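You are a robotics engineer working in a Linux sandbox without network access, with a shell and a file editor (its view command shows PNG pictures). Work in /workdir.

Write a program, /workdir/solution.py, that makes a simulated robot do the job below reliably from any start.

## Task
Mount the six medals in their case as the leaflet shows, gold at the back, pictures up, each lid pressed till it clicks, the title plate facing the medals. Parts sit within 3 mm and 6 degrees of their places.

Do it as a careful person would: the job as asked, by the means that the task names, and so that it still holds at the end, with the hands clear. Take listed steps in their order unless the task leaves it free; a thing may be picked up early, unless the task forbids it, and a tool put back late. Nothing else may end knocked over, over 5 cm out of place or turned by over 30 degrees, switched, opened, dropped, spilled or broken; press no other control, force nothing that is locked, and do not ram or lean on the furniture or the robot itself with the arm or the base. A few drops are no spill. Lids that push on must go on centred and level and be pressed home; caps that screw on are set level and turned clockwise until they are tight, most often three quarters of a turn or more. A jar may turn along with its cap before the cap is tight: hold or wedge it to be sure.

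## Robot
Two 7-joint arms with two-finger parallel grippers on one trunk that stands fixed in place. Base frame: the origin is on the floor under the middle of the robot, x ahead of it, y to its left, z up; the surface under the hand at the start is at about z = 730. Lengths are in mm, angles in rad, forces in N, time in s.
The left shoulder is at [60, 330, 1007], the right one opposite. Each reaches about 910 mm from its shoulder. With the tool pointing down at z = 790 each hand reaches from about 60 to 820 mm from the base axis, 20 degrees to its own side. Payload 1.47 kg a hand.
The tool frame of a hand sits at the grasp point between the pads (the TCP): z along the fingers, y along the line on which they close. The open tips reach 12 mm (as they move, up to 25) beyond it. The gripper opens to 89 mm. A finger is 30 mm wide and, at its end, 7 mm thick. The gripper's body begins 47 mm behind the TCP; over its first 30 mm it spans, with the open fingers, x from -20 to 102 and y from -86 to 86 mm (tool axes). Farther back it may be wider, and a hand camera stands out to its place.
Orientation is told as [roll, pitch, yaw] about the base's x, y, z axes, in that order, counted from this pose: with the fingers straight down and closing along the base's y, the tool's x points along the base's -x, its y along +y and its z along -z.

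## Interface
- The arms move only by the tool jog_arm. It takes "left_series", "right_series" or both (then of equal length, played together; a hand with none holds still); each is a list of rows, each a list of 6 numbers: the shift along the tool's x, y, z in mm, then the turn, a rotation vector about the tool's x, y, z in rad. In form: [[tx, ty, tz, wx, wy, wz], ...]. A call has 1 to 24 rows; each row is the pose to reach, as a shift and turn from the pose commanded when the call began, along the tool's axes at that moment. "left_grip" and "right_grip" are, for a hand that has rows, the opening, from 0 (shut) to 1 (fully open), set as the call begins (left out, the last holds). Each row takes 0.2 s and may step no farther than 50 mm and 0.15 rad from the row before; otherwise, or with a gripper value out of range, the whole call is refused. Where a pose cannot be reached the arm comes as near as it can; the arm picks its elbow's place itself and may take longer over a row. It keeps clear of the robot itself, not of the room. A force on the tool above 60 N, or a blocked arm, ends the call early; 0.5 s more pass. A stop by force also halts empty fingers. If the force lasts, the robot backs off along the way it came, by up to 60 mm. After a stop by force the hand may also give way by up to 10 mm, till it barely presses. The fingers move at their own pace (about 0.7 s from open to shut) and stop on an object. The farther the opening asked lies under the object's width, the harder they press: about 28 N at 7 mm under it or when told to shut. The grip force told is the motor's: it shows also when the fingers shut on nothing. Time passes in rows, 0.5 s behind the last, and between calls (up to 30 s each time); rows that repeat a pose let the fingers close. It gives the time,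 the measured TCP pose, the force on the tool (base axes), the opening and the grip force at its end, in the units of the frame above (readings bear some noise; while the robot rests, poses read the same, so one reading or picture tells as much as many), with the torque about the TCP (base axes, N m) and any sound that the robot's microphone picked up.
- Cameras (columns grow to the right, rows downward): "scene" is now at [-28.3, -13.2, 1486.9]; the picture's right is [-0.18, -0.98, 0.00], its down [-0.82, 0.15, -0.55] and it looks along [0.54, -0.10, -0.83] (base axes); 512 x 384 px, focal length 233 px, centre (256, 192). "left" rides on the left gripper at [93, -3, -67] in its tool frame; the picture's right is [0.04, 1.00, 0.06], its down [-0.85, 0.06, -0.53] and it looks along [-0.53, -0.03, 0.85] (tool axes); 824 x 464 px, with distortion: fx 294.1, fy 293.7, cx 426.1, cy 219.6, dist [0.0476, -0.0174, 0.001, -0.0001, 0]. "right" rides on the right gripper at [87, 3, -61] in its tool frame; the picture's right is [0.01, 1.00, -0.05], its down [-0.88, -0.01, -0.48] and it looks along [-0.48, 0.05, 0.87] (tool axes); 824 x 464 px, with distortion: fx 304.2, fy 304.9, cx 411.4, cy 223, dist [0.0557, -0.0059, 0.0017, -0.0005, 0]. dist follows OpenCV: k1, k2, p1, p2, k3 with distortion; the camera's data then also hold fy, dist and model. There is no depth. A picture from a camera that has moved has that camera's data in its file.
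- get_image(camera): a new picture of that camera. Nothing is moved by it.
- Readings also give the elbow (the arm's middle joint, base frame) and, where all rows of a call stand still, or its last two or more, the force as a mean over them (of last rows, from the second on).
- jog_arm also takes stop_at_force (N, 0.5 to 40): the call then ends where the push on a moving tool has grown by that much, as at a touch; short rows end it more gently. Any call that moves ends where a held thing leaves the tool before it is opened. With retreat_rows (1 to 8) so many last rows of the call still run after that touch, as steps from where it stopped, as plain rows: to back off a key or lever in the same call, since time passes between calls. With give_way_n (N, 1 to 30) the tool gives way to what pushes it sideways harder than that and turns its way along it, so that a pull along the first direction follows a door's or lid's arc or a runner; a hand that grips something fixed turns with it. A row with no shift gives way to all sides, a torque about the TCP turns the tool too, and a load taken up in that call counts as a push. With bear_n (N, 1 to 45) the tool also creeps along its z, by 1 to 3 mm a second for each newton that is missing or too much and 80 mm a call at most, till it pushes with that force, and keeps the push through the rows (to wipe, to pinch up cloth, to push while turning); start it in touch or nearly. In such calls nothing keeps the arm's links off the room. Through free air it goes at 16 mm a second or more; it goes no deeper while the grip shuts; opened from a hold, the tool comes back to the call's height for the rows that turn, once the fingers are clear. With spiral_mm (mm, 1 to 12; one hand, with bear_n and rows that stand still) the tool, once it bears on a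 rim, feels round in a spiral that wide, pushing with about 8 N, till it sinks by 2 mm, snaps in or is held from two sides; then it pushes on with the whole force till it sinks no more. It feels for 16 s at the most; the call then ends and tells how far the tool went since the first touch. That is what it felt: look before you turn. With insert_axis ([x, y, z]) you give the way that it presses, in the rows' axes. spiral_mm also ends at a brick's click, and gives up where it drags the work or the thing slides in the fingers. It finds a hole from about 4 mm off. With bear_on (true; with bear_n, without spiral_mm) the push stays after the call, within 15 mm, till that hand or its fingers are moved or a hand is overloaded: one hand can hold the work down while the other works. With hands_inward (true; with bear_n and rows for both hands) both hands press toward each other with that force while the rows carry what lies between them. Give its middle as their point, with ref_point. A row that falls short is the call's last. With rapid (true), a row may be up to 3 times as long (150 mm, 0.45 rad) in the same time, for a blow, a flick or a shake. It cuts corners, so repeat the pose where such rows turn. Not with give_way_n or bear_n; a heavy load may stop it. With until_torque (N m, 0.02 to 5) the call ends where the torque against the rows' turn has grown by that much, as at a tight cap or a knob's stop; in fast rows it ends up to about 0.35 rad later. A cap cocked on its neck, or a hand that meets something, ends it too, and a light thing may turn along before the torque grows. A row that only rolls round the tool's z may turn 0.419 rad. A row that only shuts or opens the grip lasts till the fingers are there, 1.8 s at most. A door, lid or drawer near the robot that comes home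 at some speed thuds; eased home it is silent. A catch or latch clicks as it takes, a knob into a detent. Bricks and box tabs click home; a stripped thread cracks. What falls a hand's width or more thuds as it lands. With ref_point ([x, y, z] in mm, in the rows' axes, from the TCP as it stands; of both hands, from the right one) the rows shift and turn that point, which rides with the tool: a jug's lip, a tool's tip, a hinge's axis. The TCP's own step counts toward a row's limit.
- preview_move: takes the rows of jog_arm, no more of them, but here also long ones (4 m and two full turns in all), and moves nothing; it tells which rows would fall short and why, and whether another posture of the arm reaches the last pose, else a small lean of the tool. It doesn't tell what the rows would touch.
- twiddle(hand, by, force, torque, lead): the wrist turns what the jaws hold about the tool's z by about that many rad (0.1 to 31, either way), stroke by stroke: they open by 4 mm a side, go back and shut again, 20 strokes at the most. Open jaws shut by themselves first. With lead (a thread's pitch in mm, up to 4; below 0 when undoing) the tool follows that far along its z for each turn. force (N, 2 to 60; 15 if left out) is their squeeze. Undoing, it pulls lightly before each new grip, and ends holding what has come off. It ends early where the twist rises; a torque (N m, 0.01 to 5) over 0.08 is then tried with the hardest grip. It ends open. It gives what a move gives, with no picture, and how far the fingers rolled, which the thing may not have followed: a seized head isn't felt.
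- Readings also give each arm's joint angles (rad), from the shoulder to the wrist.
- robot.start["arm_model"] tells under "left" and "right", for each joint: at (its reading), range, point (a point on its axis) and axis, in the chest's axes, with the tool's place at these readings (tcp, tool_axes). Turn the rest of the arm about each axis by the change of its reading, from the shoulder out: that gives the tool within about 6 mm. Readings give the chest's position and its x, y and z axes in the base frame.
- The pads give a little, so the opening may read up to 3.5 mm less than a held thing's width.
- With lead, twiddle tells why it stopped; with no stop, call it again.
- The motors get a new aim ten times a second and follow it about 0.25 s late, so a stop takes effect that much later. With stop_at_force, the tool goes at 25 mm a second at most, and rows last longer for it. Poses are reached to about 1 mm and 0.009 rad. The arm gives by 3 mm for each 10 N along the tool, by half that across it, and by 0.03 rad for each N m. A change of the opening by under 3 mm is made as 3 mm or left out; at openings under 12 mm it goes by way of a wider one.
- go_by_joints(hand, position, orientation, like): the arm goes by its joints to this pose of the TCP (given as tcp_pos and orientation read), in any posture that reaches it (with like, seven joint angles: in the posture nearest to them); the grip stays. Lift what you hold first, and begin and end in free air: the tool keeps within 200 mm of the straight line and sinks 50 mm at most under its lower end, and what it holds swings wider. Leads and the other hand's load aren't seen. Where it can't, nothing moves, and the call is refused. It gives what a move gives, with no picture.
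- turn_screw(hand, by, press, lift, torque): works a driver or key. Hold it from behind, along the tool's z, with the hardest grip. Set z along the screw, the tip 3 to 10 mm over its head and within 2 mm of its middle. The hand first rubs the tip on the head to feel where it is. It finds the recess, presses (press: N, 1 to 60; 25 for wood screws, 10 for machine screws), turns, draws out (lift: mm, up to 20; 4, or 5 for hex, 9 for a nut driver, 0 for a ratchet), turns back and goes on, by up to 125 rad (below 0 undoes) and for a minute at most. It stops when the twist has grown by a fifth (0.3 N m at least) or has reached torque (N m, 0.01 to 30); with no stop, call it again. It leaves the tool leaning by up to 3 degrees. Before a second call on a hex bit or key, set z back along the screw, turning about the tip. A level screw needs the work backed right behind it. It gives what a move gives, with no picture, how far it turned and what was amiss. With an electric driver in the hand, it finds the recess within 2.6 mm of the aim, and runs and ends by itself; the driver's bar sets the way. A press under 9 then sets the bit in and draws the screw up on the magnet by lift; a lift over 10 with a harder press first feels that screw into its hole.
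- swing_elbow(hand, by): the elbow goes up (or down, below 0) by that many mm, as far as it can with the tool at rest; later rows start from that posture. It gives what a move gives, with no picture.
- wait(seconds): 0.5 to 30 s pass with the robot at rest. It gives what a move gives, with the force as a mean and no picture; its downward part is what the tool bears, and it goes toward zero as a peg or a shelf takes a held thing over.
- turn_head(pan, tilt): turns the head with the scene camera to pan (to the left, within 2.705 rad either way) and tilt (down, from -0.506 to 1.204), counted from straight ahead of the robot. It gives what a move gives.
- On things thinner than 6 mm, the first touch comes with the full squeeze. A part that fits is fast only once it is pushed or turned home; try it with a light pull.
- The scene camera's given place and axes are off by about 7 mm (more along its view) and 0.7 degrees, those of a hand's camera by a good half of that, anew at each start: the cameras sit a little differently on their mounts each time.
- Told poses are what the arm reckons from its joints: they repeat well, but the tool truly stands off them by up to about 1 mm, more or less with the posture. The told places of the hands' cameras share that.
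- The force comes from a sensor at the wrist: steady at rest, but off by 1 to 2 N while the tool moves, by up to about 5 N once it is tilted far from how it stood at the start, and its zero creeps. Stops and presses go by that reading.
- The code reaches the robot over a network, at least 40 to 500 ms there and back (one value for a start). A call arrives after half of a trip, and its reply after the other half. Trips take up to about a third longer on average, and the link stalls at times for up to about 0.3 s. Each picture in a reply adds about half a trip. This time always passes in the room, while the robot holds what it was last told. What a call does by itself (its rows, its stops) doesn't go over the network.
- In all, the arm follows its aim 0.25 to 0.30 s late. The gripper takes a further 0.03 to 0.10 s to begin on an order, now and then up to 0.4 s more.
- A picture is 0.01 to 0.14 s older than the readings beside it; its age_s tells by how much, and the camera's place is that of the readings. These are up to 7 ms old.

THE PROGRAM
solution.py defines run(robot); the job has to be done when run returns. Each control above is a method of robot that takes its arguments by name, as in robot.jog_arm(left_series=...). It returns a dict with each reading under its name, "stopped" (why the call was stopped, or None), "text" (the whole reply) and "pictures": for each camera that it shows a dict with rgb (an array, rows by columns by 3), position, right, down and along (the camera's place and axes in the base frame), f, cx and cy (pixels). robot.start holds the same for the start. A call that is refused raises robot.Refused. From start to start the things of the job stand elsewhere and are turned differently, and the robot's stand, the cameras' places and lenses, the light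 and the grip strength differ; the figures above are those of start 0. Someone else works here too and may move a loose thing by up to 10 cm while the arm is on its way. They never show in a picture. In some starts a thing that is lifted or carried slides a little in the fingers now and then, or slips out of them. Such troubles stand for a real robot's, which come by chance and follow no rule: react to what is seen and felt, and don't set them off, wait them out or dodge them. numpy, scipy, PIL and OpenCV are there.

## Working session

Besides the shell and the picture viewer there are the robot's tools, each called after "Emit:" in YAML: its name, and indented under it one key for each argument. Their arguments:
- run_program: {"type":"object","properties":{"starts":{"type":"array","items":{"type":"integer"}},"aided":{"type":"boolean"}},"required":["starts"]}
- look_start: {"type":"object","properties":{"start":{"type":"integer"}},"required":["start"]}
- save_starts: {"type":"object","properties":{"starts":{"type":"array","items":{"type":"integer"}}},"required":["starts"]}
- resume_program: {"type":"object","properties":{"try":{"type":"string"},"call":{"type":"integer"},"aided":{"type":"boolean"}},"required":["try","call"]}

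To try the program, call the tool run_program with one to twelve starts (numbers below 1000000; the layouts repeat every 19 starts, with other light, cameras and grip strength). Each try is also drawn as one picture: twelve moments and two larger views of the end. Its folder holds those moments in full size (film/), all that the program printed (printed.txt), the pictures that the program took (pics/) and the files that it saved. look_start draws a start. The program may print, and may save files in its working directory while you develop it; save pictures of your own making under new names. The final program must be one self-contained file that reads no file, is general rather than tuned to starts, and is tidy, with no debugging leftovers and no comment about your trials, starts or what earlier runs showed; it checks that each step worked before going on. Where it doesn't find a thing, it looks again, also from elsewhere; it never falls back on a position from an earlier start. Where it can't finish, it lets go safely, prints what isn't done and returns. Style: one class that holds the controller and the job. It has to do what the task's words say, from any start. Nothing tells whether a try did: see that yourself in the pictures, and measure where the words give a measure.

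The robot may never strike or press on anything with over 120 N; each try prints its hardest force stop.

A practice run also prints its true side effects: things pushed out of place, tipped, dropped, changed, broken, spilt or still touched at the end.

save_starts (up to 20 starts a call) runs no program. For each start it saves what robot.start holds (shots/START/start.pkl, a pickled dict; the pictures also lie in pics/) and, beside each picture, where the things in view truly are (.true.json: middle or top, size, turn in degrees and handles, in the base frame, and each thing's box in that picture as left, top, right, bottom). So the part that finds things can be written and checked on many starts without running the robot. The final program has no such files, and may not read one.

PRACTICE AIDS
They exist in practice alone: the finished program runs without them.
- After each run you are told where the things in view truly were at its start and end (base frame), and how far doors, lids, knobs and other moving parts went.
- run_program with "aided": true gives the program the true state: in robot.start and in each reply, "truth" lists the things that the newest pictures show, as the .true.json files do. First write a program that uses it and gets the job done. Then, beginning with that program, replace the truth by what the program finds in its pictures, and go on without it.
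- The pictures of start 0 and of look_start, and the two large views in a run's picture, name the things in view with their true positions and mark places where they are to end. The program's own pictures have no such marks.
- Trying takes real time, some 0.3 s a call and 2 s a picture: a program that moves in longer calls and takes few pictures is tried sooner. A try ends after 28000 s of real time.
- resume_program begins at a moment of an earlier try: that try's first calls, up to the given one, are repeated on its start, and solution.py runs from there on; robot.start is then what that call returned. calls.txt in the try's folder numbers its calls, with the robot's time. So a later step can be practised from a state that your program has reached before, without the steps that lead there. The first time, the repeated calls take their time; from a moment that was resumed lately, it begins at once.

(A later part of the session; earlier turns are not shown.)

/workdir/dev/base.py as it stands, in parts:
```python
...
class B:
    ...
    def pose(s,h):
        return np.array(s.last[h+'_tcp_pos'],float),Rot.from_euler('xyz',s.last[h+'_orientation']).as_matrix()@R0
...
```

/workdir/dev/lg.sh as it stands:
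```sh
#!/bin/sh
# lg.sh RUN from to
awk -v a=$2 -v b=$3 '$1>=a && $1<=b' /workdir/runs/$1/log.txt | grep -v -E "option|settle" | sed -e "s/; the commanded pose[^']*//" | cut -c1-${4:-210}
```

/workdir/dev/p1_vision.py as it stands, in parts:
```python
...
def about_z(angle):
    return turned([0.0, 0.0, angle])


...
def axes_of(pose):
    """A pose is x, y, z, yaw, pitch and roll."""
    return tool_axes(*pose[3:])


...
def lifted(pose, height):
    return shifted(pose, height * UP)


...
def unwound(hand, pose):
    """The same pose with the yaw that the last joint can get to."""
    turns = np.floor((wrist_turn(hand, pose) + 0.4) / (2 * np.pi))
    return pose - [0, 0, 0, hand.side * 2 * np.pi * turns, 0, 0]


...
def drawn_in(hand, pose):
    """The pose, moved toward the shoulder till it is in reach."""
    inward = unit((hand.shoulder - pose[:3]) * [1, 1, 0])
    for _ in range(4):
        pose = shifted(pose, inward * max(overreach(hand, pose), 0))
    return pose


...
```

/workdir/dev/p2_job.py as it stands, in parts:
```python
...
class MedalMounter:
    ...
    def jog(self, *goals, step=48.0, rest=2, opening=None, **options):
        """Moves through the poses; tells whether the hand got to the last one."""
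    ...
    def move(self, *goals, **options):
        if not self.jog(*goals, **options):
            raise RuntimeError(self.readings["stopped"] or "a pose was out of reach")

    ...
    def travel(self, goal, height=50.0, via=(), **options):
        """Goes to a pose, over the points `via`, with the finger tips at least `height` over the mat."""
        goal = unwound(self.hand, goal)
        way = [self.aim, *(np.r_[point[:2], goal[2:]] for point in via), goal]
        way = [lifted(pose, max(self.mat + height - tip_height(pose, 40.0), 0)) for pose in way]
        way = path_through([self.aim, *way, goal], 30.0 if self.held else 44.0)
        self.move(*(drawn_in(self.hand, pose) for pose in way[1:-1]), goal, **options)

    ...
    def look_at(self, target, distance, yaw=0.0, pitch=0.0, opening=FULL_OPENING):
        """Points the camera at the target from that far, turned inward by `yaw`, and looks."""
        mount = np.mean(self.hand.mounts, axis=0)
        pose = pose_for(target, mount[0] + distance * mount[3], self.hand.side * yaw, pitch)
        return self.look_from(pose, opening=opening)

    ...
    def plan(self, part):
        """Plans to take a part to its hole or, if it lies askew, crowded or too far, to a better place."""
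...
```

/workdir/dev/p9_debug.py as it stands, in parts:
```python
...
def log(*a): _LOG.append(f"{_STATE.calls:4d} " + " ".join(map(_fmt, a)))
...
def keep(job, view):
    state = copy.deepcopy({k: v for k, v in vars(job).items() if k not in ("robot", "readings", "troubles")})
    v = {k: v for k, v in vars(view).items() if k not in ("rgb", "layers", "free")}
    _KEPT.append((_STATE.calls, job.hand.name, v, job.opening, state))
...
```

```bash
cd /workdir/dev && cat > x_plate.py <<'E'

_Base = MedalMounter
class MedalMounter(_Base):
    def pick_plate(self, plan):
        rng = vars(_STATE).setdefault("rng", np.random.default_rng(int(self.case[0] * 1000)))
        n = _STATE.n = getattr(_STATE, "n", 0) + 1
        vars(_STATE).setdefault("first", plan.source.copy())
        if n <= 2:
            def grip(opening):
                del self.grip
                dz, th = (rng.uniform(3, 6), rng.uniform(-.06, .06)) if n == 1 else (rng.uniform(7, 12), rng.uniform(-.05, .05))
                log("INJECT slide", dz, th * 100)
                self.move(self.aim + np.r_[-dz * axes_of(self.aim)[:, 2], 0, th, 0]); self.grip(opening)
            self.grip = grip
        try: super().pick_plate(plan)
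        finally: vars(self).pop("grip", None)
    def let_go(self):
        _STATE.last = self.pose.copy(); super().let_go()
    def mount_plate(self):
        if not super().mount_plate(): return False
        print("mounted after", _STATE.n, "picks"); rng = _STATE.rng; pose = _STATE.last
        with suppress(RuntimeError):
            self.travel(lifted(pose, 35.0), 70.0, opening=18.0); self.move(pose, stop_at_force=4.0); self.grip(0.0); self.move(lifted(pose, 30.0), step=4.0)
            goal = unwound(self.hand, np.r_[_STATE.first[:2], self.aim[2], self.aim[3] + np.pi * (pose[4] < 0.8), self.aim[4:]])
            f = rng.uniform(0.05, 0.95); a = self.aim.copy()
            self.travel(drawn_in(self.hand, a + (goal - a) * f))
            self.jog(self.aim - (goal - a) * 0.08, opening=14.0, rest=4)
            log("DROPPED plate", f, (self.aim[:3] - self.case[:3]) @ about_z(self.case[3]))
            target = np.r_[self.aim[:2], self.mat + 10]; self.jog(lifted(self.aim, 40.0))
            for yaw, pitch in ((0.0, -0.2), (0.0, 0.35), (1.4, 0.0)): self.look_at(target, 260.0, yaw, pitch)
        return True
_print = print
def print(*a):
    if "Looking" not in str(a[0]) and a[0] != "calls": _print(*a)
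E
cat p1_vision.py p2_job.py p9_debug.py x_plate.py > ../solution.py; python3 -m py_compile ../solution.py; rm -rf ../__pycache__
```

```text
(no output)
```

Emit:
run_program:
  starts: [192,202,203,205,206,207,208,217,218,220,223,219]
  aided: true

```text
start 192: the program crashed; ended at 1060 s after 607 calls; force stops 0; side effects: none; picture: runs/017_start192/film.png
truly, at the start (base frame, mm): large capsule middle [518.0, 301.0, 744.0], turned 46.0 degrees; large gold medal middle [386.0, 371.0, 749.0], turned -75.0 degrees; large capsule middle [628.0, 333.0, 744.0], turned 50.0 degrees; large silver medal middle [420.0, -161.0, 749.0], turned 59.0 degrees; medium capsule middle [616.0, 523.0, 744.0], turned -179.0 degrees; medium gold medal middle [393.0, 284.0, 749.0], turned -114.0 degrees; medium capsule middle [322.0, 438.0, 744.0], turned -176.0 degrees; medium silver medal middle [422.0, -84.0, 749.0], turned 71.0 degrees; small capsule middle [509.0, -290.0, 744.0], turned -108.0 degrees; small gold medal middle [377.0, 445.0, 749.0], turned 97.0 degrees; small capsule middle [646.0, -97.0, 744.0], turned -5.0 degrees; small silver medal middle [433.0, -239.0, 749.0], turned -93.0 degrees; title plate middle [377.0, 101.0, 755.0], turned 94.0 degrees; large capsule lid middle [611.0, -175.0, 742.0], turned -5.0 degrees; large capsule lid middle [483.0, -64.0, 742.0], turned -21.0 degrees; medium capsule lid middle [617.0, -240.0, 742.0], turned -127.0 degrees
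truly, at the end (base frame, mm): large capsule middle [534.0, 186.0, 756.0], turned 35.0 degrees; large gold medal middle [534.0, 187.0, 759.0], turned -84.0 degrees; large capsule middle [464.0, 181.0, 756.0], turned 21.0 degrees; large silver medal middle [465.0, 180.0, 759.0], turned -90.0 degrees; medium capsule middle [469.0, 103.0, 756.0], turned 148.0 degrees; medium gold medal middle [540.0, 109.0, 759.0], turned -84.0 degrees; medium capsule middle [539.0, 109.0, 756.0], turned 149.0 degrees; medium silver medal middle [469.0, 103.0, 759.0], turned -88.0 degrees; small capsule middle [475.0, 34.0, 756.0], turned -56.0 degrees; small gold medal middle [545.0, 40.0, 759.0], turned -86.0 degrees; small capsule middle [545.0, 40.0, 756.0], turned -5.0 degrees; small silver medal middle [474.0, 34.0, 759.0], turned -83.0 degrees; title plate middle [575.0, 123.0, 766.0], turned -63.0 degrees; large capsule lid middle [464.0, 181.0, 762.0], turned 39.0 degrees; large capsule lid middle [534.0, 186.0, 762.0], turned -21.0 degrees; medium capsule lid middle [469.0, 103.0, 762.0], turned -113.0 degrees
mounted after 3 picks
The medals and the title plate are mounted.
Traceback (most recent call last):
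  File "solution.py", line 1732, in run
    open("log.txt", "w").write("\n".join(_LOG) + "\n"); pickle.dump(_KEPT, open("kept.pkl", "wb"))
                                                        ~~~~~~~~~~~^^^^^^^^^^^^^^^^^^^^^^^^^^^^^^^
AttributeError: Can't get local object 'MedalMounter.pick_plate.<locals>.grip'

start 202: the program crashed; ended at 1041 s after 588 calls; force stops 0; side effects: none; picture: runs/017_start202/film.png
truly, at the start (base frame, mm): large capsule middle [591.0, 249.0, 754.0], turned -127.0 degrees; large gold medal middle [434.0, -198.0, 758.0], turned -122.0 degrees; large capsule middle [342.0, 437.0, 754.0], turned 2.0 degrees; large silver medal middle [405.0, 348.0, 758.0], turned 75.0 degrees; medium capsule middle [520.0, 467.0, 754.0], turned -132.0 degrees; medium gold medal middle [415.0, 267.0, 758.0], turned -94.0 degrees; medium capsule middle [533.0, -175.0, 754.0], turned 83.0 degrees; medium silver medal middle [434.0, -120.0, 758.0], turned -72.0 degrees; small capsule middle [504.0, 361.0, 754.0], turned 94.0 degrees; small gold medal middle [405.0, 431.0, 758.0], turned -88.0 degrees; small capsule middle [341.0, 327.0, 754.0], turned -18.0 degrees; small silver medal middle [444.0, -282.0, 758.0], turned 69.0 degrees; title plate middle [393.0, 75.0, 765.0], turned 93.0 degrees; large capsule lid middle [673.0, -248.0, 752.0], turned 40.0 degrees; large capsule lid middle [496.0, -88.0, 752.0], turned -122.0 degrees; medium capsule lid middle [612.0, -261.0, 752.0], turned -153.0 degrees
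truly, at the end (base frame, mm): large capsule middle [558.0, 159.0, 766.0], turned 175.0 degrees; large gold medal middle [559.0, 158.0, 769.0], turned -88.0 degrees; large capsule middle [485.0, 156.0, 766.0], turned -31.0 degrees; large silver medal middle [485.0, 157.0, 769.0], turned -85.0 degrees; medium capsule middle [563.0, 79.0, 766.0], turned -165.0 degrees; medium gold medal middle [563.0, 79.0, 769.0], turned -86.0 degrees; medium capsule middle [490.0, 76.0, 766.0], turned 86.0 degrees; medium silver medal middle [490.0, 77.0, 769.0], turned -90.0 degrees; small capsule middle [493.0, 3.0, 766.0], turned 76.0 degrees; small gold medal middle [566.0, 6.0, 769.0], turned -86.0 degrees; small capsule middle [566.0, 7.0, 766.0], turned -33.0 degrees; small silver medal middle [494.0, 3.0, 769.0], turned -87.0 degrees; title plate middle [488.0, 112.0, 773.0], turned 12.0 degrees; large capsule lid middle [485.0, 156.0, 772.0], turned 58.0 degrees; large capsule lid middle [558.0, 159.0, 772.0], turned -79.0 degrees; medium capsule lid middle [563.0, 79.0, 772.0], turned -139.0 degrees
mounted after 3 picks
The medals and the title plate are mounted.
Traceback (most recent call last):
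  File "solution.py", line 1732, in run
    open("log.txt", "w").write("\n".join(_LOG) + "\n"); pickle.dump(_KEPT, open("kept.pkl", "wb"))
                                                        ~~~~~~~~~~~^^^^^^^^^^^^^^^^^^^^^^^^^^^^^^^
AttributeError: Can't get local object 'MedalMounter.pick_plate.<locals>.grip'

start 203: the program crashed; ended at 1198 s after 691 calls; force stops 1, the hardest at 60 N; side effects: none; picture: runs/017_start203/film.png
truly, at the start (base frame, mm): large capsule middle [689.0, -389.0, 744.0], turned 76.0 degrees; large gold medal middle [518.0, -382.0, 748.0], turned -84.0 degrees; large capsule middle [466.0, 117.0, 744.0], turned -136.0 degrees; large silver medal middle [536.0, 150.0, 748.0], turned -82.0 degrees; medium capsule middle [717.0, -463.0, 744.0], turned 30.0 degrees; medium gold medal middle [525.0, 74.0, 748.0], turned -85.0 degrees; medium capsule middle [798.0, 229.0, 739.0], turned -92.0 degrees; medium silver medal middle [521.0, -302.0, 748.0], turned -92.0 degrees; small capsule middle [636.0, 143.0, 744.0], turned -61.0 degrees; small gold medal middle [536.0, 236.0, 748.0], turned 83.0 degrees; small capsule middle [572.0, -509.0, 744.0], turned -172.0 degrees; small silver medal middle [514.0, -464.0, 748.0], turned -101.0 degrees; title plate middle [470.0, -124.0, 754.0], turned 102.0 degrees; large capsule lid middle [613.0, -304.0, 741.0], turned 38.0 degrees; large capsule lid middle [646.0, 68.0, 741.0], turned 81.0 degrees; medium capsule lid middle [593.0, -383.0, 741.0], turned 145.0 degrees
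truly, at the end (base frame, mm): large capsule middle [663.0, -45.0, 756.0], turned 95.0 degrees; large gold medal middle [663.0, -45.0, 758.0], turned -93.0 degrees; large capsule middle [591.0, -43.0, 756.0], turned -137.0 degrees; large silver medal middle [591.0, -43.0, 758.0], turned -92.0 degrees; medium capsule middle [660.0, -124.0, 756.0], turned 56.0 degrees; medium gold medal middle [660.0, -124.0, 758.0], turned -94.0 degrees; medium capsule middle [590.0, -121.0, 756.0], turned -103.0 degrees; medium silver medal middle [590.0, -121.0, 758.0], turned -93.0 degrees; small capsule middle [586.0, -193.0, 756.0], turned -82.0 degrees; small gold medal middle [658.0, -196.0, 758.0], turned -95.0 degrees; small capsule middle [658.0, -196.0, 756.0], turned -146.0 degrees; small silver medal middle [586.0, -192.0, 758.0], turned -91.0 degrees; title plate middle [615.0, -87.0, 762.0], turned 179.0 degrees; large capsule lid middle [591.0, -43.0, 761.0], turned 72.0 degrees; large capsule lid middle [663.0, -45.0, 763.0], turned 73.0 degrees; medium capsule lid middle [660.0, -124.0, 761.0], turned 166.0 degrees
mounted after 3 picks
The medals and the title plate are mounted.
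Traceback (most recent call last):
  File "solution.py", line 1732, in run
    open("log.txt", "w").write("\n".join(_LOG) + "\n"); pickle.dump(_KEPT, open("kept.pkl", "wb"))
                                                        ~~~~~~~~~~~^^^^^^^^^^^^^^^^^^^^^^^^^^^^^^^
AttributeError: Can't get local object 'MedalMounter.pick_plate.<locals>.grip'

start 205: the program crashed; ended at 1051 s after 624 calls; force stops 0; side effects: none; picture: runs/017_start205/film.png
truly, at the start (base frame, mm): large capsule middle [603.0, 293.0, 749.0], turned -124.0 degrees; large gold medal middle [443.0, 367.0, 753.0], turned -98.0 degrees; large capsule middle [515.0, 386.0, 749.0], turned 113.0 degrees; large silver medal middle [487.0, -175.0, 753.0], turned -91.0 degrees; medium capsule middle [656.0, -260.0, 749.0], turned 154.0 degrees; medium gold medal middle [476.0, -89.0, 753.0], turned 86.0 degrees; medium capsule middle [373.0, 304.0, 746.0], turned -49.0 degrees; medium silver medal middle [453.0, 283.0, 753.0], turned 112.0 degrees; small capsule middle [680.0, -99.0, 749.0], turned -169.0 degrees; small gold medal middle [492.0, -253.0, 753.0], turned -58.0 degrees; small capsule middle [521.0, 448.0, 749.0], turned -100.0 degrees; small silver medal middle [439.0, 446.0, 753.0], turned 112.0 degrees; title plate middle [429.0, 94.0, 760.0], turned 93.0 degrees; large capsule lid middle [696.0, -159.0, 747.0], turned -88.0 degrees; large capsule lid middle [553.0, -99.0, 747.0], turned 108.0 degrees; medium capsule lid middle [633.0, 502.0, 747.0], turned 169.0 degrees
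truly, at the end (base frame, mm): large capsule middle [599.0, 183.0, 761.0], turned -135.0 degrees; large gold medal middle [599.0, 183.0, 764.0], turned -87.0 degrees; large capsule middle [527.0, 177.0, 761.0], turned 82.0 degrees; large silver medal middle [527.0, 177.0, 764.0], turned -83.0 degrees; medium capsule middle [533.0, 101.0, 761.0], turned 172.0 degrees; medium gold medal middle [606.0, 106.0, 764.0], turned -87.0 degrees; medium capsule middle [606.0, 106.0, 761.0], turned -52.0 degrees; medium silver medal middle [533.0, 101.0, 764.0], turned -87.0 degrees; small capsule middle [539.0, 29.0, 761.0], turned -129.0 degrees; small gold medal middle [610.0, 34.0, 764.0], turned -86.0 degrees; small capsule middle [610.0, 34.0, 761.0], turned -119.0 degrees; small silver medal middle [539.0, 30.0, 764.0], turned -85.0 degrees; title plate middle [464.0, 103.0, 751.0], turned 88.0 degrees; large capsule lid middle [599.0, 183.0, 767.0], turned -79.0 degrees; large capsule lid middle [527.0, 177.0, 767.0], turned 106.0 degrees; medium capsule lid middle [533.0, 101.0, 767.0], turned 138.0 degrees
mounted after 3 picks
The medals and the title plate are mounted.
Traceback (most recent call last):
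  File "solution.py", line 1732, in run
    open("log.txt", "w").write("\n".join(_LOG) + "\n"); pickle.dump(_KEPT, open("kept.pkl", "wb"))
                                                        ~~~~~~~~~~~^^^^^^^^^^^^^^^^^^^^^^^^^^^^^^^
AttributeError: Can't get local object 'MedalMounter.pick_plate.<locals>.grip'

start 206: the program crashed; ended at 1307 s after 710 calls; force stops 0; side effects: none; picture: runs/017_start206/film.png
truly, at the start (base frame, mm): large capsule middle [629.0, -269.0, 744.0], turned 175.0 degrees; large gold medal middle [568.0, 166.0, 748.0], turned -109.0 degrees; large capsule middle [628.0, 142.0, 744.0], turned 84.0 degrees; large silver medal middle [545.0, -365.0, 748.0], turned 70.0 degrees; medium capsule middle [747.0, 158.0, 744.0], turned 161.0 degrees; medium gold medal middle [561.0, 92.0, 748.0], turned 100.0 degrees; medium capsule middle [657.0, -366.0, 744.0], turned -16.0 degrees; medium silver medal middle [543.0, -284.0, 748.0], turned 112.0 degrees; small capsule middle [495.0, 251.0, 742.0], turned 73.0 degrees; small gold medal middle [540.0, -441.0, 748.0], turned 93.0 degrees; small capsule middle [495.0, 89.0, 744.0], turned 135.0 degrees; small silver medal middle [568.0, 242.0, 748.0], turned -109.0 degrees; title plate middle [527.0, -96.0, 754.0], turned 88.0 degrees; large capsule lid middle [725.0, -377.0, 742.0], turned 107.0 degrees; large capsule lid middle [730.0, 59.0, 742.0], turned -172.0 degrees; medium capsule lid middle [700.0, -468.0, 742.0], turned -97.0 degrees
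truly, at the end (base frame, mm): large capsule middle [692.0, -31.0, 756.0], turned -174.0 degrees; large gold medal middle [692.0, -31.0, 758.0], turned -90.0 degrees; large capsule middle [622.0, -27.0, 756.0], turned 81.0 degrees; large silver medal middle [622.0, -28.0, 758.0], turned -93.0 degrees; medium capsule middle [619.0, -103.0, 756.0], turned 154.0 degrees; medium gold medal middle [689.0, -107.0, 758.0], turned -91.0 degrees; medium capsule middle [689.0, -106.0, 756.0], turned 5.0 degrees; medium silver medal middle [619.0, -102.0, 758.0], turned -92.0 degrees; small capsule middle [686.0, -177.0, 756.0], turned -107.0 degrees; small gold medal middle [686.0, -176.0, 758.0], turned -91.0 degrees; small capsule middle [616.0, -174.0, 756.0], turned 136.0 degrees; small silver medal middle [616.0, -174.0, 758.0], turned -94.0 degrees; title plate middle [553.0, -87.0, 740.0], turned 88.0 degrees; large capsule lid middle [692.0, -31.0, 761.0], turned 128.0 degrees; large capsule lid middle [622.0, -27.0, 761.0], turned 161.0 degrees; medium capsule lid middle [689.0, -106.0, 761.0], turned -68.0 degrees
mounted after 4 picks
The medals and the title plate are mounted.
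Traceback (most recent call last):
  File "solution.py", line 1732, in run
    open("log.txt", "w").write("\n".join(_LOG) + "\n"); pickle.dump(_KEPT, open("kept.pkl", "wb"))
                                                        ~~~~~~~~~~~^^^^^^^^^^^^^^^^^^^^^^^^^^^^^^^
AttributeError: Can't get local object 'MedalMounter.pick_plate.<locals>.grip'

start 207: the program crashed; ended at 1247 s after 651 calls; force stops 0; side effects: none; picture: runs/017_start207/film.png
truly, at the start (base frame, mm): large capsule middle [588.0, 277.0, 754.0], turned 115.0 degrees; large gold medal middle [487.0, -323.0, 758.0], turned 79.0 degrees; large capsule middle [672.0, 229.0, 754.0], turned -138.0 degrees; large silver medal middle [488.0, 231.0, 758.0], turned 78.0 degrees; medium capsule middle [561.0, 131.0, 754.0], turned -101.0 degrees; medium gold medal middle [480.0, 143.0, 758.0], turned -65.0 degrees; medium capsule middle [399.0, 338.0, 749.0], turned 42.0 degrees; medium silver medal middle [486.0, -244.0, 758.0], turned -83.0 degrees; small capsule middle [714.0, 104.0, 754.0], turned -86.0 degrees; small gold medal middle [489.0, 308.0, 758.0], turned -112.0 degrees; small capsule middle [717.0, 319.0, 754.0], turned 147.0 degrees; small silver medal middle [484.0, -401.0, 758.0], turned -106.0 degrees; title plate middle [431.0, -41.0, 765.0], turned 75.0 degrees; large capsule lid middle [710.0, -306.0, 752.0], turned 30.0 degrees; large capsule lid middle [605.0, -249.0, 752.0], turned -55.0 degrees; medium capsule lid middle [655.0, -392.0, 752.0], turned -164.0 degrees
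truly, at the end (base frame, mm): large capsule middle [551.0, 27.0, 766.0], turned 101.0 degrees; large gold medal middle [625.0, 26.0, 769.0], turned -90.0 degrees; large capsule middle [624.0, 26.0, 766.0], turned -146.0 degrees; large silver medal middle [551.0, 27.0, 769.0], turned -89.0 degrees; medium capsule middle [624.0, -53.0, 766.0], turned -101.0 degrees; medium gold medal middle [623.0, -53.0, 769.0], turned -90.0 degrees; medium capsule middle [551.0, -52.0, 766.0], turned -144.0 degrees; medium silver medal middle [551.0, -52.0, 769.0], turned -95.0 degrees; small capsule middle [551.0, -125.0, 766.0], turned -88.0 degrees; small gold medal middle [623.0, -125.0, 769.0], turned -91.0 degrees; small capsule middle [623.0, -125.0, 766.0], turned 128.0 degrees; small silver medal middle [551.0, -126.0, 769.0], turned -89.0 degrees; title plate middle [482.0, -35.0, 749.0], turned 91.0 degrees; large capsule lid middle [551.0, 27.0, 772.0], turned 46.0 degrees; large capsule lid middle [624.0, 26.0, 772.0], turned -46.0 degrees; medium capsule lid middle [551.0, -52.0, 772.0], turned -141.0 degrees
mounted after 3 picks
The medals and the title plate are mounted.
Traceback (most recent call last):
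  File "solution.py", line 1732, in run
    open("log.txt", "w").write("\n".join(_LOG) + "\n"); pickle.dump(_KEPT, open("kept.pkl", "wb"))
                                                        ~~~~~~~~~~~^^^^^^^^^^^^^^^^^^^^^^^^^^^^^^^
AttributeError: Can't get local object 'MedalMounter.pick_plate.<locals>.grip'

start 208: the program crashed; ended at 1312 s after 621 calls; force stops 0; side effects: none; picture: runs/017_start208/film.png
truly, at the start (base frame, mm): large capsule middle [630.0, 170.0, 746.0], turned -53.0 degrees; large gold medal middle [475.0, -281.0, 750.0], turned -62.0 degrees; large capsule middle [655.0, -239.0, 746.0], turned -127.0 degrees; large silver medal middle [470.0, 256.0, 750.0], turned -89.0 degrees; medium capsule middle [702.0, -366.0, 746.0], turned 43.0 degrees; medium gold medal middle [474.0, -199.0, 750.0], turned -106.0 degrees; medium capsule middle [707.0, 355.0, 746.0], turned 87.0 degrees; medium silver medal middle [466.0, 172.0, 750.0], turned -92.0 degrees; small capsule middle [376.0, 374.0, 734.0], turned 53.0 degrees; small gold medal middle [474.0, 331.0, 750.0], turned -107.0 degrees; small capsule middle [667.0, -180.0, 746.0], turned -169.0 degrees; small silver medal middle [468.0, -360.0, 750.0], turned -110.0 degrees; title plate middle [442.0, -15.0, 756.0], turned 90.0 degrees; large capsule lid middle [411.0, 134.0, 744.0], turned 142.0 degrees; large capsule lid middle [527.0, -233.0, 744.0], turned 103.0 degrees; medium capsule lid middle [701.0, 285.0, 744.0], turned 91.0 degrees
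truly, at the end (base frame, mm): large capsule middle [536.0, 57.0, 758.0], turned -56.0 degrees; large gold medal middle [607.0, 58.0, 760.0], turned -92.0 degrees; large capsule middle [607.0, 59.0, 758.0], turned -122.0 degrees; large silver medal middle [536.0, 57.0, 760.0], turned -90.0 degrees; medium capsule middle [607.0, -19.0, 758.0], turned 70.0 degrees; medium gold medal middle [607.0, -18.0, 760.0], turned -89.0 degrees; medium capsule middle [536.0, -19.0, 758.0], turned 59.0 degrees; medium silver medal middle [536.0, -19.0, 760.0], turned -91.0 degrees; small capsule middle [535.0, -90.0, 758.0], turned -124.0 degrees; small gold medal middle [607.0, -89.0, 760.0], turned -86.0 degrees; small capsule middle [607.0, -90.0, 758.0], turned -102.0 degrees; small silver medal middle [535.0, -90.0, 760.0], turned -90.0 degrees; title plate middle [586.0, -39.0, 768.0], turned -150.0 degrees; large capsule lid middle [607.0, 59.0, 763.0], turned 146.0 degrees; large capsule lid middle [536.0, 57.0, 763.0], turned 109.0 degrees; medium capsule lid middle [607.0, -19.0, 763.0], turned 68.0 degrees
mounted after 3 picks
The medals and the title plate are mounted.
Traceback (most recent call last):
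  File "solution.py", line 1732, in run
    open("log.txt", "w").write("\n".join(_LOG) + "\n"); pickle.dump(_KEPT, open("kept.pkl", "wb"))
                                                        ~~~~~~~~~~~^^^^^^^^^^^^^^^^^^^^^^^^^^^^^^^
AttributeError: Can't get local object 'MedalMounter.pick_plate.<locals>.grip'

start 217: the program crashed; ended at 1218 s after 683 calls; force stops 0; side effects: none; picture: runs/017_start217/film.png
truly, at the start (base frame, mm): large capsule middle [780.0, 84.0, 746.0], turned 12.0 degrees; large gold medal middle [538.0, -352.0, 750.0], turned 100.0 degrees; large capsule middle [512.0, 103.0, 746.0], turned 68.0 degrees; large silver medal middle [586.0, 184.0, 750.0], turned 107.0 degrees; medium capsule middle [611.0, -379.0, 746.0], turned 137.0 degrees; medium gold medal middle [574.0, 100.0, 750.0], turned -73.0 degrees; medium capsule middle [816.0, 169.0, 746.0], turned 84.0 degrees; medium silver medal middle [548.0, -272.0, 750.0], turned -73.0 degrees; small capsule middle [739.0, -288.0, 746.0], turned 111.0 degrees; small gold medal middle [530.0, -421.0, 750.0], turned 77.0 degrees; small capsule middle [606.0, -482.0, 746.0], turned 71.0 degrees; small silver medal middle [590.0, 264.0, 750.0], turned -108.0 degrees; title plate middle [534.0, -80.0, 757.0], turned 85.0 degrees; large capsule lid middle [691.0, -355.0, 744.0], turned 9.0 degrees; large capsule lid middle [629.0, -267.0, 744.0], turned 174.0 degrees; medium capsule lid middle [759.0, -447.0, 744.0], turned 80.0 degrees
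truly, at the end (base frame, mm): large capsule middle [704.0, -23.0, 758.0], turned 8.0 degrees; large gold medal middle [703.0, -23.0, 760.0], turned -95.0 degrees; large capsule middle [633.0, -16.0, 758.0], turned 66.0 degrees; large silver medal middle [632.0, -16.0, 760.0], turned -94.0 degrees; medium capsule middle [696.0, -99.0, 758.0], turned 155.0 degrees; medium gold medal middle [696.0, -98.0, 760.0], turned -96.0 degrees; medium capsule middle [626.0, -92.0, 758.0], turned 43.0 degrees; medium silver medal middle [626.0, -91.0, 760.0], turned -94.0 degrees; small capsule middle [690.0, -169.0, 758.0], turned 120.0 degrees; small gold medal middle [690.0, -169.0, 760.0], turned -96.0 degrees; small capsule middle [620.0, -162.0, 758.0], turned 115.0 degrees; small silver medal middle [620.0, -162.0, 760.0], turned -95.0 degrees; title plate middle [561.0, -81.0, 742.0], turned 81.0 degrees; large capsule lid middle [704.0, -23.0, 763.0], turned 25.0 degrees; large capsule lid middle [633.0, -16.0, 763.0], turned -173.0 degrees; medium capsule lid middle [696.0, -99.0, 763.0], turned 104.0 degrees
mounted after 3 picks
The medals and the title plate are mounted.
Traceback (most recent call last):
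  File "solution.py", line 1732, in run
    open("log.txt", "w").write("\n".join(_LOG) + "\n"); pickle.dump(_KEPT, open("kept.pkl", "wb"))
                                                        ~~~~~~~~~~~^^^^^^^^^^^^^^^^^^^^^^^^^^^^^^^
AttributeError: Can't get local object 'MedalMounter.pick_plate.<locals>.grip'

start 218: the program crashed; ended at 1992 s after 1132 calls; force stops 0; side effects: none; picture: runs/017_start218/film.png
truly, at the start (base frame, mm): large capsule middle [774.0, 363.0, 753.0], turned 10.0 degrees; large gold medal middle [545.0, 220.0, 758.0], turned -101.0 degrees; large capsule middle [691.0, -249.0, 753.0], turned -77.0 degrees; large silver medal middle [612.0, -325.0, 758.0], turned 75.0 degrees; medium capsule middle [484.0, 326.0, 753.0], turned -10.0 degrees; medium gold medal middle [561.0, 139.0, 758.0], turned 102.0 degrees; medium capsule middle [489.0, 160.0, 753.0], turned 60.0 degrees; medium silver medal middle [603.0, -240.0, 758.0], turned 110.0 degrees; small capsule middle [756.0, -440.0, 753.0], turned -77.0 degrees; small gold medal middle [535.0, 306.0, 758.0], turned 98.0 degrees; small capsule middle [650.0, 212.0, 753.0], turned -81.0 degrees; small silver medal middle [617.0, -409.0, 758.0], turned 85.0 degrees; title plate middle [564.0, -34.0, 765.0], turned 101.0 degrees; large capsule lid middle [800.0, -321.0, 751.0], turned 164.0 degrees; large capsule lid middle [612.0, 282.0, 751.0], turned 131.0 degrees; medium capsule lid middle [857.0, -375.0, 751.0], turned -9.0 degrees
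truly, at the end (base frame, mm): large capsule middle [711.0, 42.0, 766.0], turned -5.0 degrees; large gold medal middle [711.0, 42.0, 769.0], turned -83.0 degrees; large capsule middle [638.0, 32.0, 766.0], turned -59.0 degrees; large silver medal middle [638.0, 33.0, 769.0], turned -83.0 degrees; medium capsule middle [720.0, -39.0, 766.0], turned -27.0 degrees; medium gold medal middle [720.0, -39.0, 769.0], turned -85.0 degrees; medium capsule middle [647.0, -47.0, 766.0], turned 61.0 degrees; medium silver medal middle [647.0, -48.0, 769.0], turned -82.0 degrees; small capsule middle [729.0, -112.0, 766.0], turned -52.0 degrees; small gold medal middle [729.0, -112.0, 769.0], turned -81.0 degrees; small capsule middle [657.0, -120.0, 766.0], turned -68.0 degrees; small silver medal middle [656.0, -120.0, 769.0], turned -84.0 degrees; title plate middle [603.0, 159.0, 749.0], turned -84.0 degrees; large capsule lid middle [638.0, 32.0, 772.0], turned -171.0 degrees; large capsule lid middle [711.0, 42.0, 772.0], turned 124.0 degrees; medium capsule lid middle [720.0, -39.0, 772.0], turned 3.0 degrees
Not done: title plate
Traceback (most recent call last):
  File "solution.py", line 1732, in run
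    open("log.txt", "w").write("\n".join(_LOG) + "\n"); pickle.dump(_KEPT, open("kept.pkl", "wb"))
                                                        ~~~~~~~~~~~^^^^^^^^^^^^^^^^^^^^^^^^^^^^^^^
AttributeError: Can't get local object 'MedalMounter.pick_plate.<locals>.grip'

start 220: the program crashed; ended at 1161 s after 628 calls; force stops 0; side effects: none; picture: runs/017_start220/film.png
truly, at the start (base frame, mm): large capsule middle [653.0, 321.0, 743.0], turned 107.0 degrees; large gold medal middle [536.0, -289.0, 747.0], turned 102.0 degrees; large capsule middle [450.0, 162.0, 740.0], turned 12.0 degrees; large silver medal middle [528.0, 280.0, 747.0], turned -113.0 degrees; medium capsule middle [713.0, 357.0, 743.0], turned -41.0 degrees; medium gold medal middle [530.0, 200.0, 747.0], turned -70.0 degrees; medium capsule middle [490.0, 328.0, 743.0], turned -117.0 degrees; medium silver medal middle [537.0, -203.0, 747.0], turned -112.0 degrees; small capsule middle [684.0, 161.0, 743.0], turned -52.0 degrees; small gold medal middle [532.0, -370.0, 747.0], turned 80.0 degrees; small capsule middle [477.0, 234.0, 743.0], turned 61.0 degrees; small silver medal middle [530.0, 364.0, 747.0], turned 87.0 degrees; title plate middle [485.0, -18.0, 754.0], turned 91.0 degrees; large capsule lid middle [790.0, -261.0, 741.0], turned 90.0 degrees; large capsule lid middle [632.0, -182.0, 741.0], turned 44.0 degrees; medium capsule lid middle [716.0, -375.0, 741.0], turned -86.0 degrees
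truly, at the end (base frame, mm): large capsule middle [602.0, 74.0, 756.0], turned 88.0 degrees; large gold medal middle [677.0, 74.0, 758.0], turned -88.0 degrees; large capsule middle [677.0, 74.0, 756.0], turned 11.0 degrees; large silver medal middle [602.0, 74.0, 758.0], turned -91.0 degrees; medium capsule middle [602.0, -7.0, 756.0], turned -62.0 degrees; medium gold medal middle [678.0, -7.0, 758.0], turned -90.0 degrees; medium capsule middle [678.0, -7.0, 756.0], turned 160.0 degrees; medium silver medal middle [602.0, -7.0, 758.0], turned -89.0 degrees; small capsule middle [602.0, -83.0, 756.0], turned -105.0 degrees; small gold medal middle [679.0, -83.0, 758.0], turned -98.0 degrees; small capsule middle [679.0, -83.0, 756.0], turned 61.0 degrees; small silver medal middle [602.0, -82.0, 758.0], turned -89.0 degrees; title plate middle [680.0, -27.0, 768.0], turned -134.0 degrees; large capsule lid middle [677.0, 74.0, 762.0], turned 104.0 degrees; large capsule lid middle [602.0, 74.0, 762.0], turned 48.0 degrees; medium capsule lid middle [602.0, -7.0, 762.0], turned -63.0 degrees
mounted after 3 picks
The medals and the title plate are mounted.
Traceback (most recent call last):
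  File "solution.py", line 1732, in run
    open("log.txt", "w").write("\n".join(_LOG) + "\n"); pickle.dump(_KEPT, open("kept.pkl", "wb"))
                                                        ~~~~~~~~~~~^^^^^^^^^^^^^^^^^^^^^^^^^^^^^^^
AttributeError: Can't get local object 'MedalMounter.pick_plate.<locals>.grip'

start 223: the program crashed; ended at 1386 s after 669 calls; force stops 0; side effects: none; picture: runs/017_start223/film.png
truly, at the start (base frame, mm): large capsule middle [591.0, 338.0, 756.0], turned 101.0 degrees; large gold medal middle [583.0, -284.0, 761.0], turned -85.0 degrees; large capsule middle [783.0, -293.0, 756.0], turned 92.0 degrees; large silver medal middle [524.0, 261.0, 761.0], turned 68.0 degrees; medium capsule middle [453.0, 301.0, 756.0], turned -51.0 degrees; medium gold medal middle [573.0, -199.0, 761.0], turned -87.0 degrees; medium capsule middle [447.0, 172.0, 752.0], turned -74.0 degrees; medium silver medal middle [532.0, 177.0, 761.0], turned -97.0 degrees; small capsule middle [719.0, -368.0, 756.0], turned -120.0 degrees; small gold medal middle [596.0, -369.0, 761.0], turned 81.0 degrees; small capsule middle [749.0, 390.0, 756.0], turned -77.0 degrees; small silver medal middle [508.0, 341.0, 761.0], turned 116.0 degrees; title plate middle [511.0, -29.0, 767.0], turned 106.0 degrees; large capsule lid middle [601.0, 224.0, 754.0], turned 87.0 degrees; large capsule lid middle [682.0, -215.0, 754.0], turned 171.0 degrees; medium capsule lid middle [845.0, -341.0, 754.0], turned 34.0 degrees
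truly, at the end (base frame, mm): large capsule middle [684.0, 80.0, 769.0], turned 86.0 degrees; large gold medal middle [684.0, 80.0, 771.0], turned -84.0 degrees; large capsule middle [611.0, 70.0, 769.0], turned 115.0 degrees; large silver medal middle [611.0, 70.0, 771.0], turned -92.0 degrees; medium capsule middle [694.0, 1.0, 769.0], turned -62.0 degrees; medium gold medal middle [694.0, 0.0, 771.0], turned -84.0 degrees; medium capsule middle [620.0, -8.0, 769.0], turned -72.0 degrees; medium silver medal middle [620.0, -9.0, 771.0], turned -81.0 degrees; small capsule middle [702.0, -72.0, 769.0], turned -100.0 degrees; small gold medal middle [702.0, -71.0, 771.0], turned -82.0 degrees; small capsule middle [629.0, -80.0, 769.0], turned -94.0 degrees; small silver medal middle [629.0, -80.0, 771.0], turned -83.0 degrees; title plate middle [546.0, -32.0, 767.0], turned 72.0 degrees; large capsule lid middle [684.0, 80.0, 774.0], turned 86.0 degrees; large capsule lid middle [611.0, 70.0, 774.0], turned -163.0 degrees; medium capsule lid middle [694.0, 1.0, 774.0], turned 53.0 degrees
mounted after 3 picks
The medals and the title plate are mounted.
Traceback (most recent call last):
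  File "solution.py", line 1732, in run
    open("log.txt", "w").write("\n".join(_LOG) + "\n"); pickle.dump(_KEPT, open("kept.pkl", "wb"))
                                                        ~~~~~~~~~~~^^^^^^^^^^^^^^^^^^^^^^^^^^^^^^^
AttributeError: Can't get local object 'MedalMounter.pick_plate.<locals>.grip'

start 219: the program crashed; ended at 1075 s after 607 calls; force stops 0; side effects: none; picture: runs/017_start219/film.png
truly, at the start (base frame, mm): large capsule middle [660.0, -133.0, 743.0], turned 59.0 degrees; large gold medal middle [534.0, -216.0, 747.0], turned 68.0 degrees; large capsule middle [471.0, 462.0, 743.0], turned 136.0 degrees; large silver medal middle [536.0, 321.0, 747.0], turned 71.0 degrees; medium capsule middle [574.0, 362.0, 743.0], turned 122.0 degrees; medium gold medal middle [527.0, -137.0, 747.0], turned 94.0 degrees; medium capsule middle [683.0, 395.0, 743.0], turned 24.0 degrees; medium silver medal middle [536.0, 238.0, 747.0], turned 62.0 degrees; small capsule middle [651.0, -341.0, 743.0], turned 36.0 degrees; small gold medal middle [527.0, -293.0, 747.0], turned -95.0 degrees; small capsule middle [478.0, 270.0, 743.0], turned 133.0 degrees; small silver medal middle [534.0, 396.0, 747.0], turned -97.0 degrees; title plate middle [485.0, 76.0, 753.0], turned 72.0 degrees; large capsule lid middle [734.0, -228.0, 740.0], turned -130.0 degrees; large capsule lid middle [676.0, 270.0, 740.0], turned -91.0 degrees; medium capsule lid middle [775.0, -315.0, 740.0], turned 153.0 degrees
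truly, at the end (base frame, mm): large capsule middle [597.0, 125.0, 755.0], turned 60.0 degrees; large gold medal middle [667.0, 125.0, 757.0], turned -91.0 degrees; large capsule middle [667.0, 125.0, 755.0], turned 75.0 degrees; large silver medal middle [597.0, 125.0, 757.0], turned -93.0 degrees; medium capsule middle [667.0, 48.0, 755.0], turned 101.0 degrees; medium gold medal middle [667.0, 49.0, 757.0], turned -90.0 degrees; medium capsule middle [596.0, 48.0, 755.0], turned -2.0 degrees; medium silver medal middle [596.0, 49.0, 757.0], turned -90.0 degrees; small capsule middle [596.0, -22.0, 755.0], turned 77.0 degrees; small gold medal middle [666.0, -22.0, 757.0], turned -88.0 degrees; small capsule middle [666.0, -22.0, 755.0], turned 123.0 degrees; small silver medal middle [595.0, -23.0, 757.0], turned -90.0 degrees; title plate middle [703.0, 61.0, 763.0], turned -89.0 degrees; large capsule lid middle [597.0, 125.0, 760.0], turned -121.0 degrees; large capsule lid middle [667.0, 125.0, 760.0], turned -103.0 degrees; medium capsule lid middle [667.0, 48.0, 760.0], turned 176.0 degrees
mounted after 3 picks
The medals and the title plate are mounted.
Traceback (most recent call last):
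  File "solution.py", line 1732, in run
    open("log.txt", "w").write("\n".join(_LOG) + "\n"); pickle.dump(_KEPT, open("kept.pkl", "wb"))
                                                        ~~~~~~~~~~~^^^^^^^^^^^^^^^^^^^^^^^^^^^^^^^
AttributeError: Can't get local object 'MedalMounter.pick_plate.<locals>.grip'
```

```bash
cd /workdir/dev && sed -i 's/if k not in ("robot", "readings", "troubles")})/if k not in ("robot", "readings", "troubles") and not callable(v)})/' p9_debug.py; python3 st.py 017 | sed -e 's/TROUBLE the title plate had slid in the fingers/slid/g' -e 's/[0-9]* held lid [^;]*;//g' | cut -c1-330; grep -n "60 N\|hardest" ../runs/017_start203/log.txt | cut -c1-200; grep -E "lid \(gold 0\)" ../runs/017_start203/log.txt | cut -c1-140
```

```text
192  520 slid; 551 slid
202 499 slid; 531 slid
203 157 held capsule -1.47,1.22 tilt 0.02 s0.8; 177 held capsule -1.36,-0.24 tilt 0.00 s0.81; 397 NOT UPRIGHT; 470 TROUBLE a part was no longer where it had been; 547 TROUBLE in insert ove; 547 TROUBLE stopped in row 6 (right hand): the held thing left the tool; th; 603 slid; 635 slid
205 180 held capsule -0.73,-1.8 tilt 0.01 s0.85; 535 slid; 567 slid
206 200 TROUBLE stopped in row 4 (left hand): the held thing left the tool; the;   587 slid; 619 slid; 651 slid
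207 347 NOT UPRIGHT; 555 slid; 586 slid
208 116 TROUBLE in insert ve; 119 NOT SEATED; 126 NOT SEATED; 128 TROUBLE stopped in row 2 (right hand): the force on the tool changed by;  533 slid; 565 slid
217 588 TROUBLE stopped in row 5 (right hand): the held thing left the tool; th; 623 slid
218 110 TROUBLE a part was no longer where it had been; 244 held capsule 1.41,-0.75 tilt 0.00 s0.95; 420 NOT UPRIGHT; 554 NOT UPRIGHT; 592 NOT UPRIGHT; 667 slid; 719 TROUBLE the title plate was not found; 772 TROUBLE the title plate was no longer where it had been; 813 TROUBLE the title plate was not found; 856 TROUBLE the title
219  514 slid; 547 slid
220 540 slid; 572 slid
223 189 TROUBLE a part was not where it had been seen; 554 NOT UPRIGHT; 580 slid; 612 slid
1236: 459       <jog_arm> ['heard: snap', 'stopped in row 8 (left hand): the force on the tool passed its limit at 60 N (the readings are from after the stop); the commanded pose is now the measured o
 385   landed lid (gold 0) [-0.20 0.14 2.84] tips -3.07 [0.00 0.50 0.40]
 388   seated? lid (gold 0) [0.69 -0.10 0.00] [-0.00 -0.00 0.03] 0.95
```

```bash
cd /workdir/dev && ./lg.sh 017_start203 388 408 170 | grep -v "TRUE.*medal"| grep -v felt; ./lg.sh 017_start203 455 462 150 | grep -v TRUE; grep "TRUE large capsule lid" ../runs/017_start203/log.txt | tail -4; grep -h -E "pressed" ../runs/01[67]_*/log.txt | awk '{print $3,$NF}' | sort | uniq -c
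```

```text
 388   seated? lid (gold 0) [0.69 -0.10 0.00] [-0.00 -0.00 0.03] 0.95
 391   lid top 0.48 0.00 False
 392   pressed 12 -0.44 [-2.60 2.00 13.00] False
 393       TRUE large capsule [664.0, -47.0, 755.0] 100.00 0
 393   pressed 20 -0.77 [-0.20 0.60 18.60] False
 394   pressed 30 -0.80 [-1.10 0.30 30.00] False
 395       <jog_arm> ['heard: snap', 'stopped in row 8 (left hand): the arm was blocked']
 395   pressed 45 -0.71 [-2.50 1.70 4.60] True
 397   seated? gold (gold 0) [1.55 0.26 -0.27] [0.01 0.01 0.06] 0.90
 397 NOT UPRIGHT
 402       <jog_arm> ['heard: pop']
 404   seated? gold (gold 0) [1.75 0.63 -0.97] [0.01 -0.01 -0.01] 0.80
 405       <swing_elbow> ['left hand out of reach, approached as far as the arm can: row 1']
 455   lid top 0.18 0.00 False
 456   pressed 12 -0.66 [-1.20 1.60 11.50] False
 457   pressed 20 -1.16 [-1.60 1.70 20.20] False
 458   pressed 30 -1.32 [-1.30 1.80 29.60] False
 459       <jog_arm> ['heard: snap', 'stopped in row 8 (left hand): the force on the tool passed its limit at 60 N (the readings are from after the st
 459   pressed 45 -1.23 [-1.50 1.40 3.30] True
 461   seated? silver (silver 1) [2.55 0.05 -1.86] [-0.00 -0.01 -0.03] 0.90
 568       TRUE large capsule lid [552.0, -322.0, 769.0] 56.00 0
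 569       TRUE large capsule lid [590.0, -44.0, 784.0] 72.00 0
 571       TRUE large capsule lid [591.0, -44.0, 769.0] 72.00 0
 572       TRUE large capsule lid [592.0, -44.0, 763.0] 72.00 0
    108 12 False
     36 12 True
     60 20 False
     48 20 True
     24 30 False
     36 30 True
     24 45 True
```

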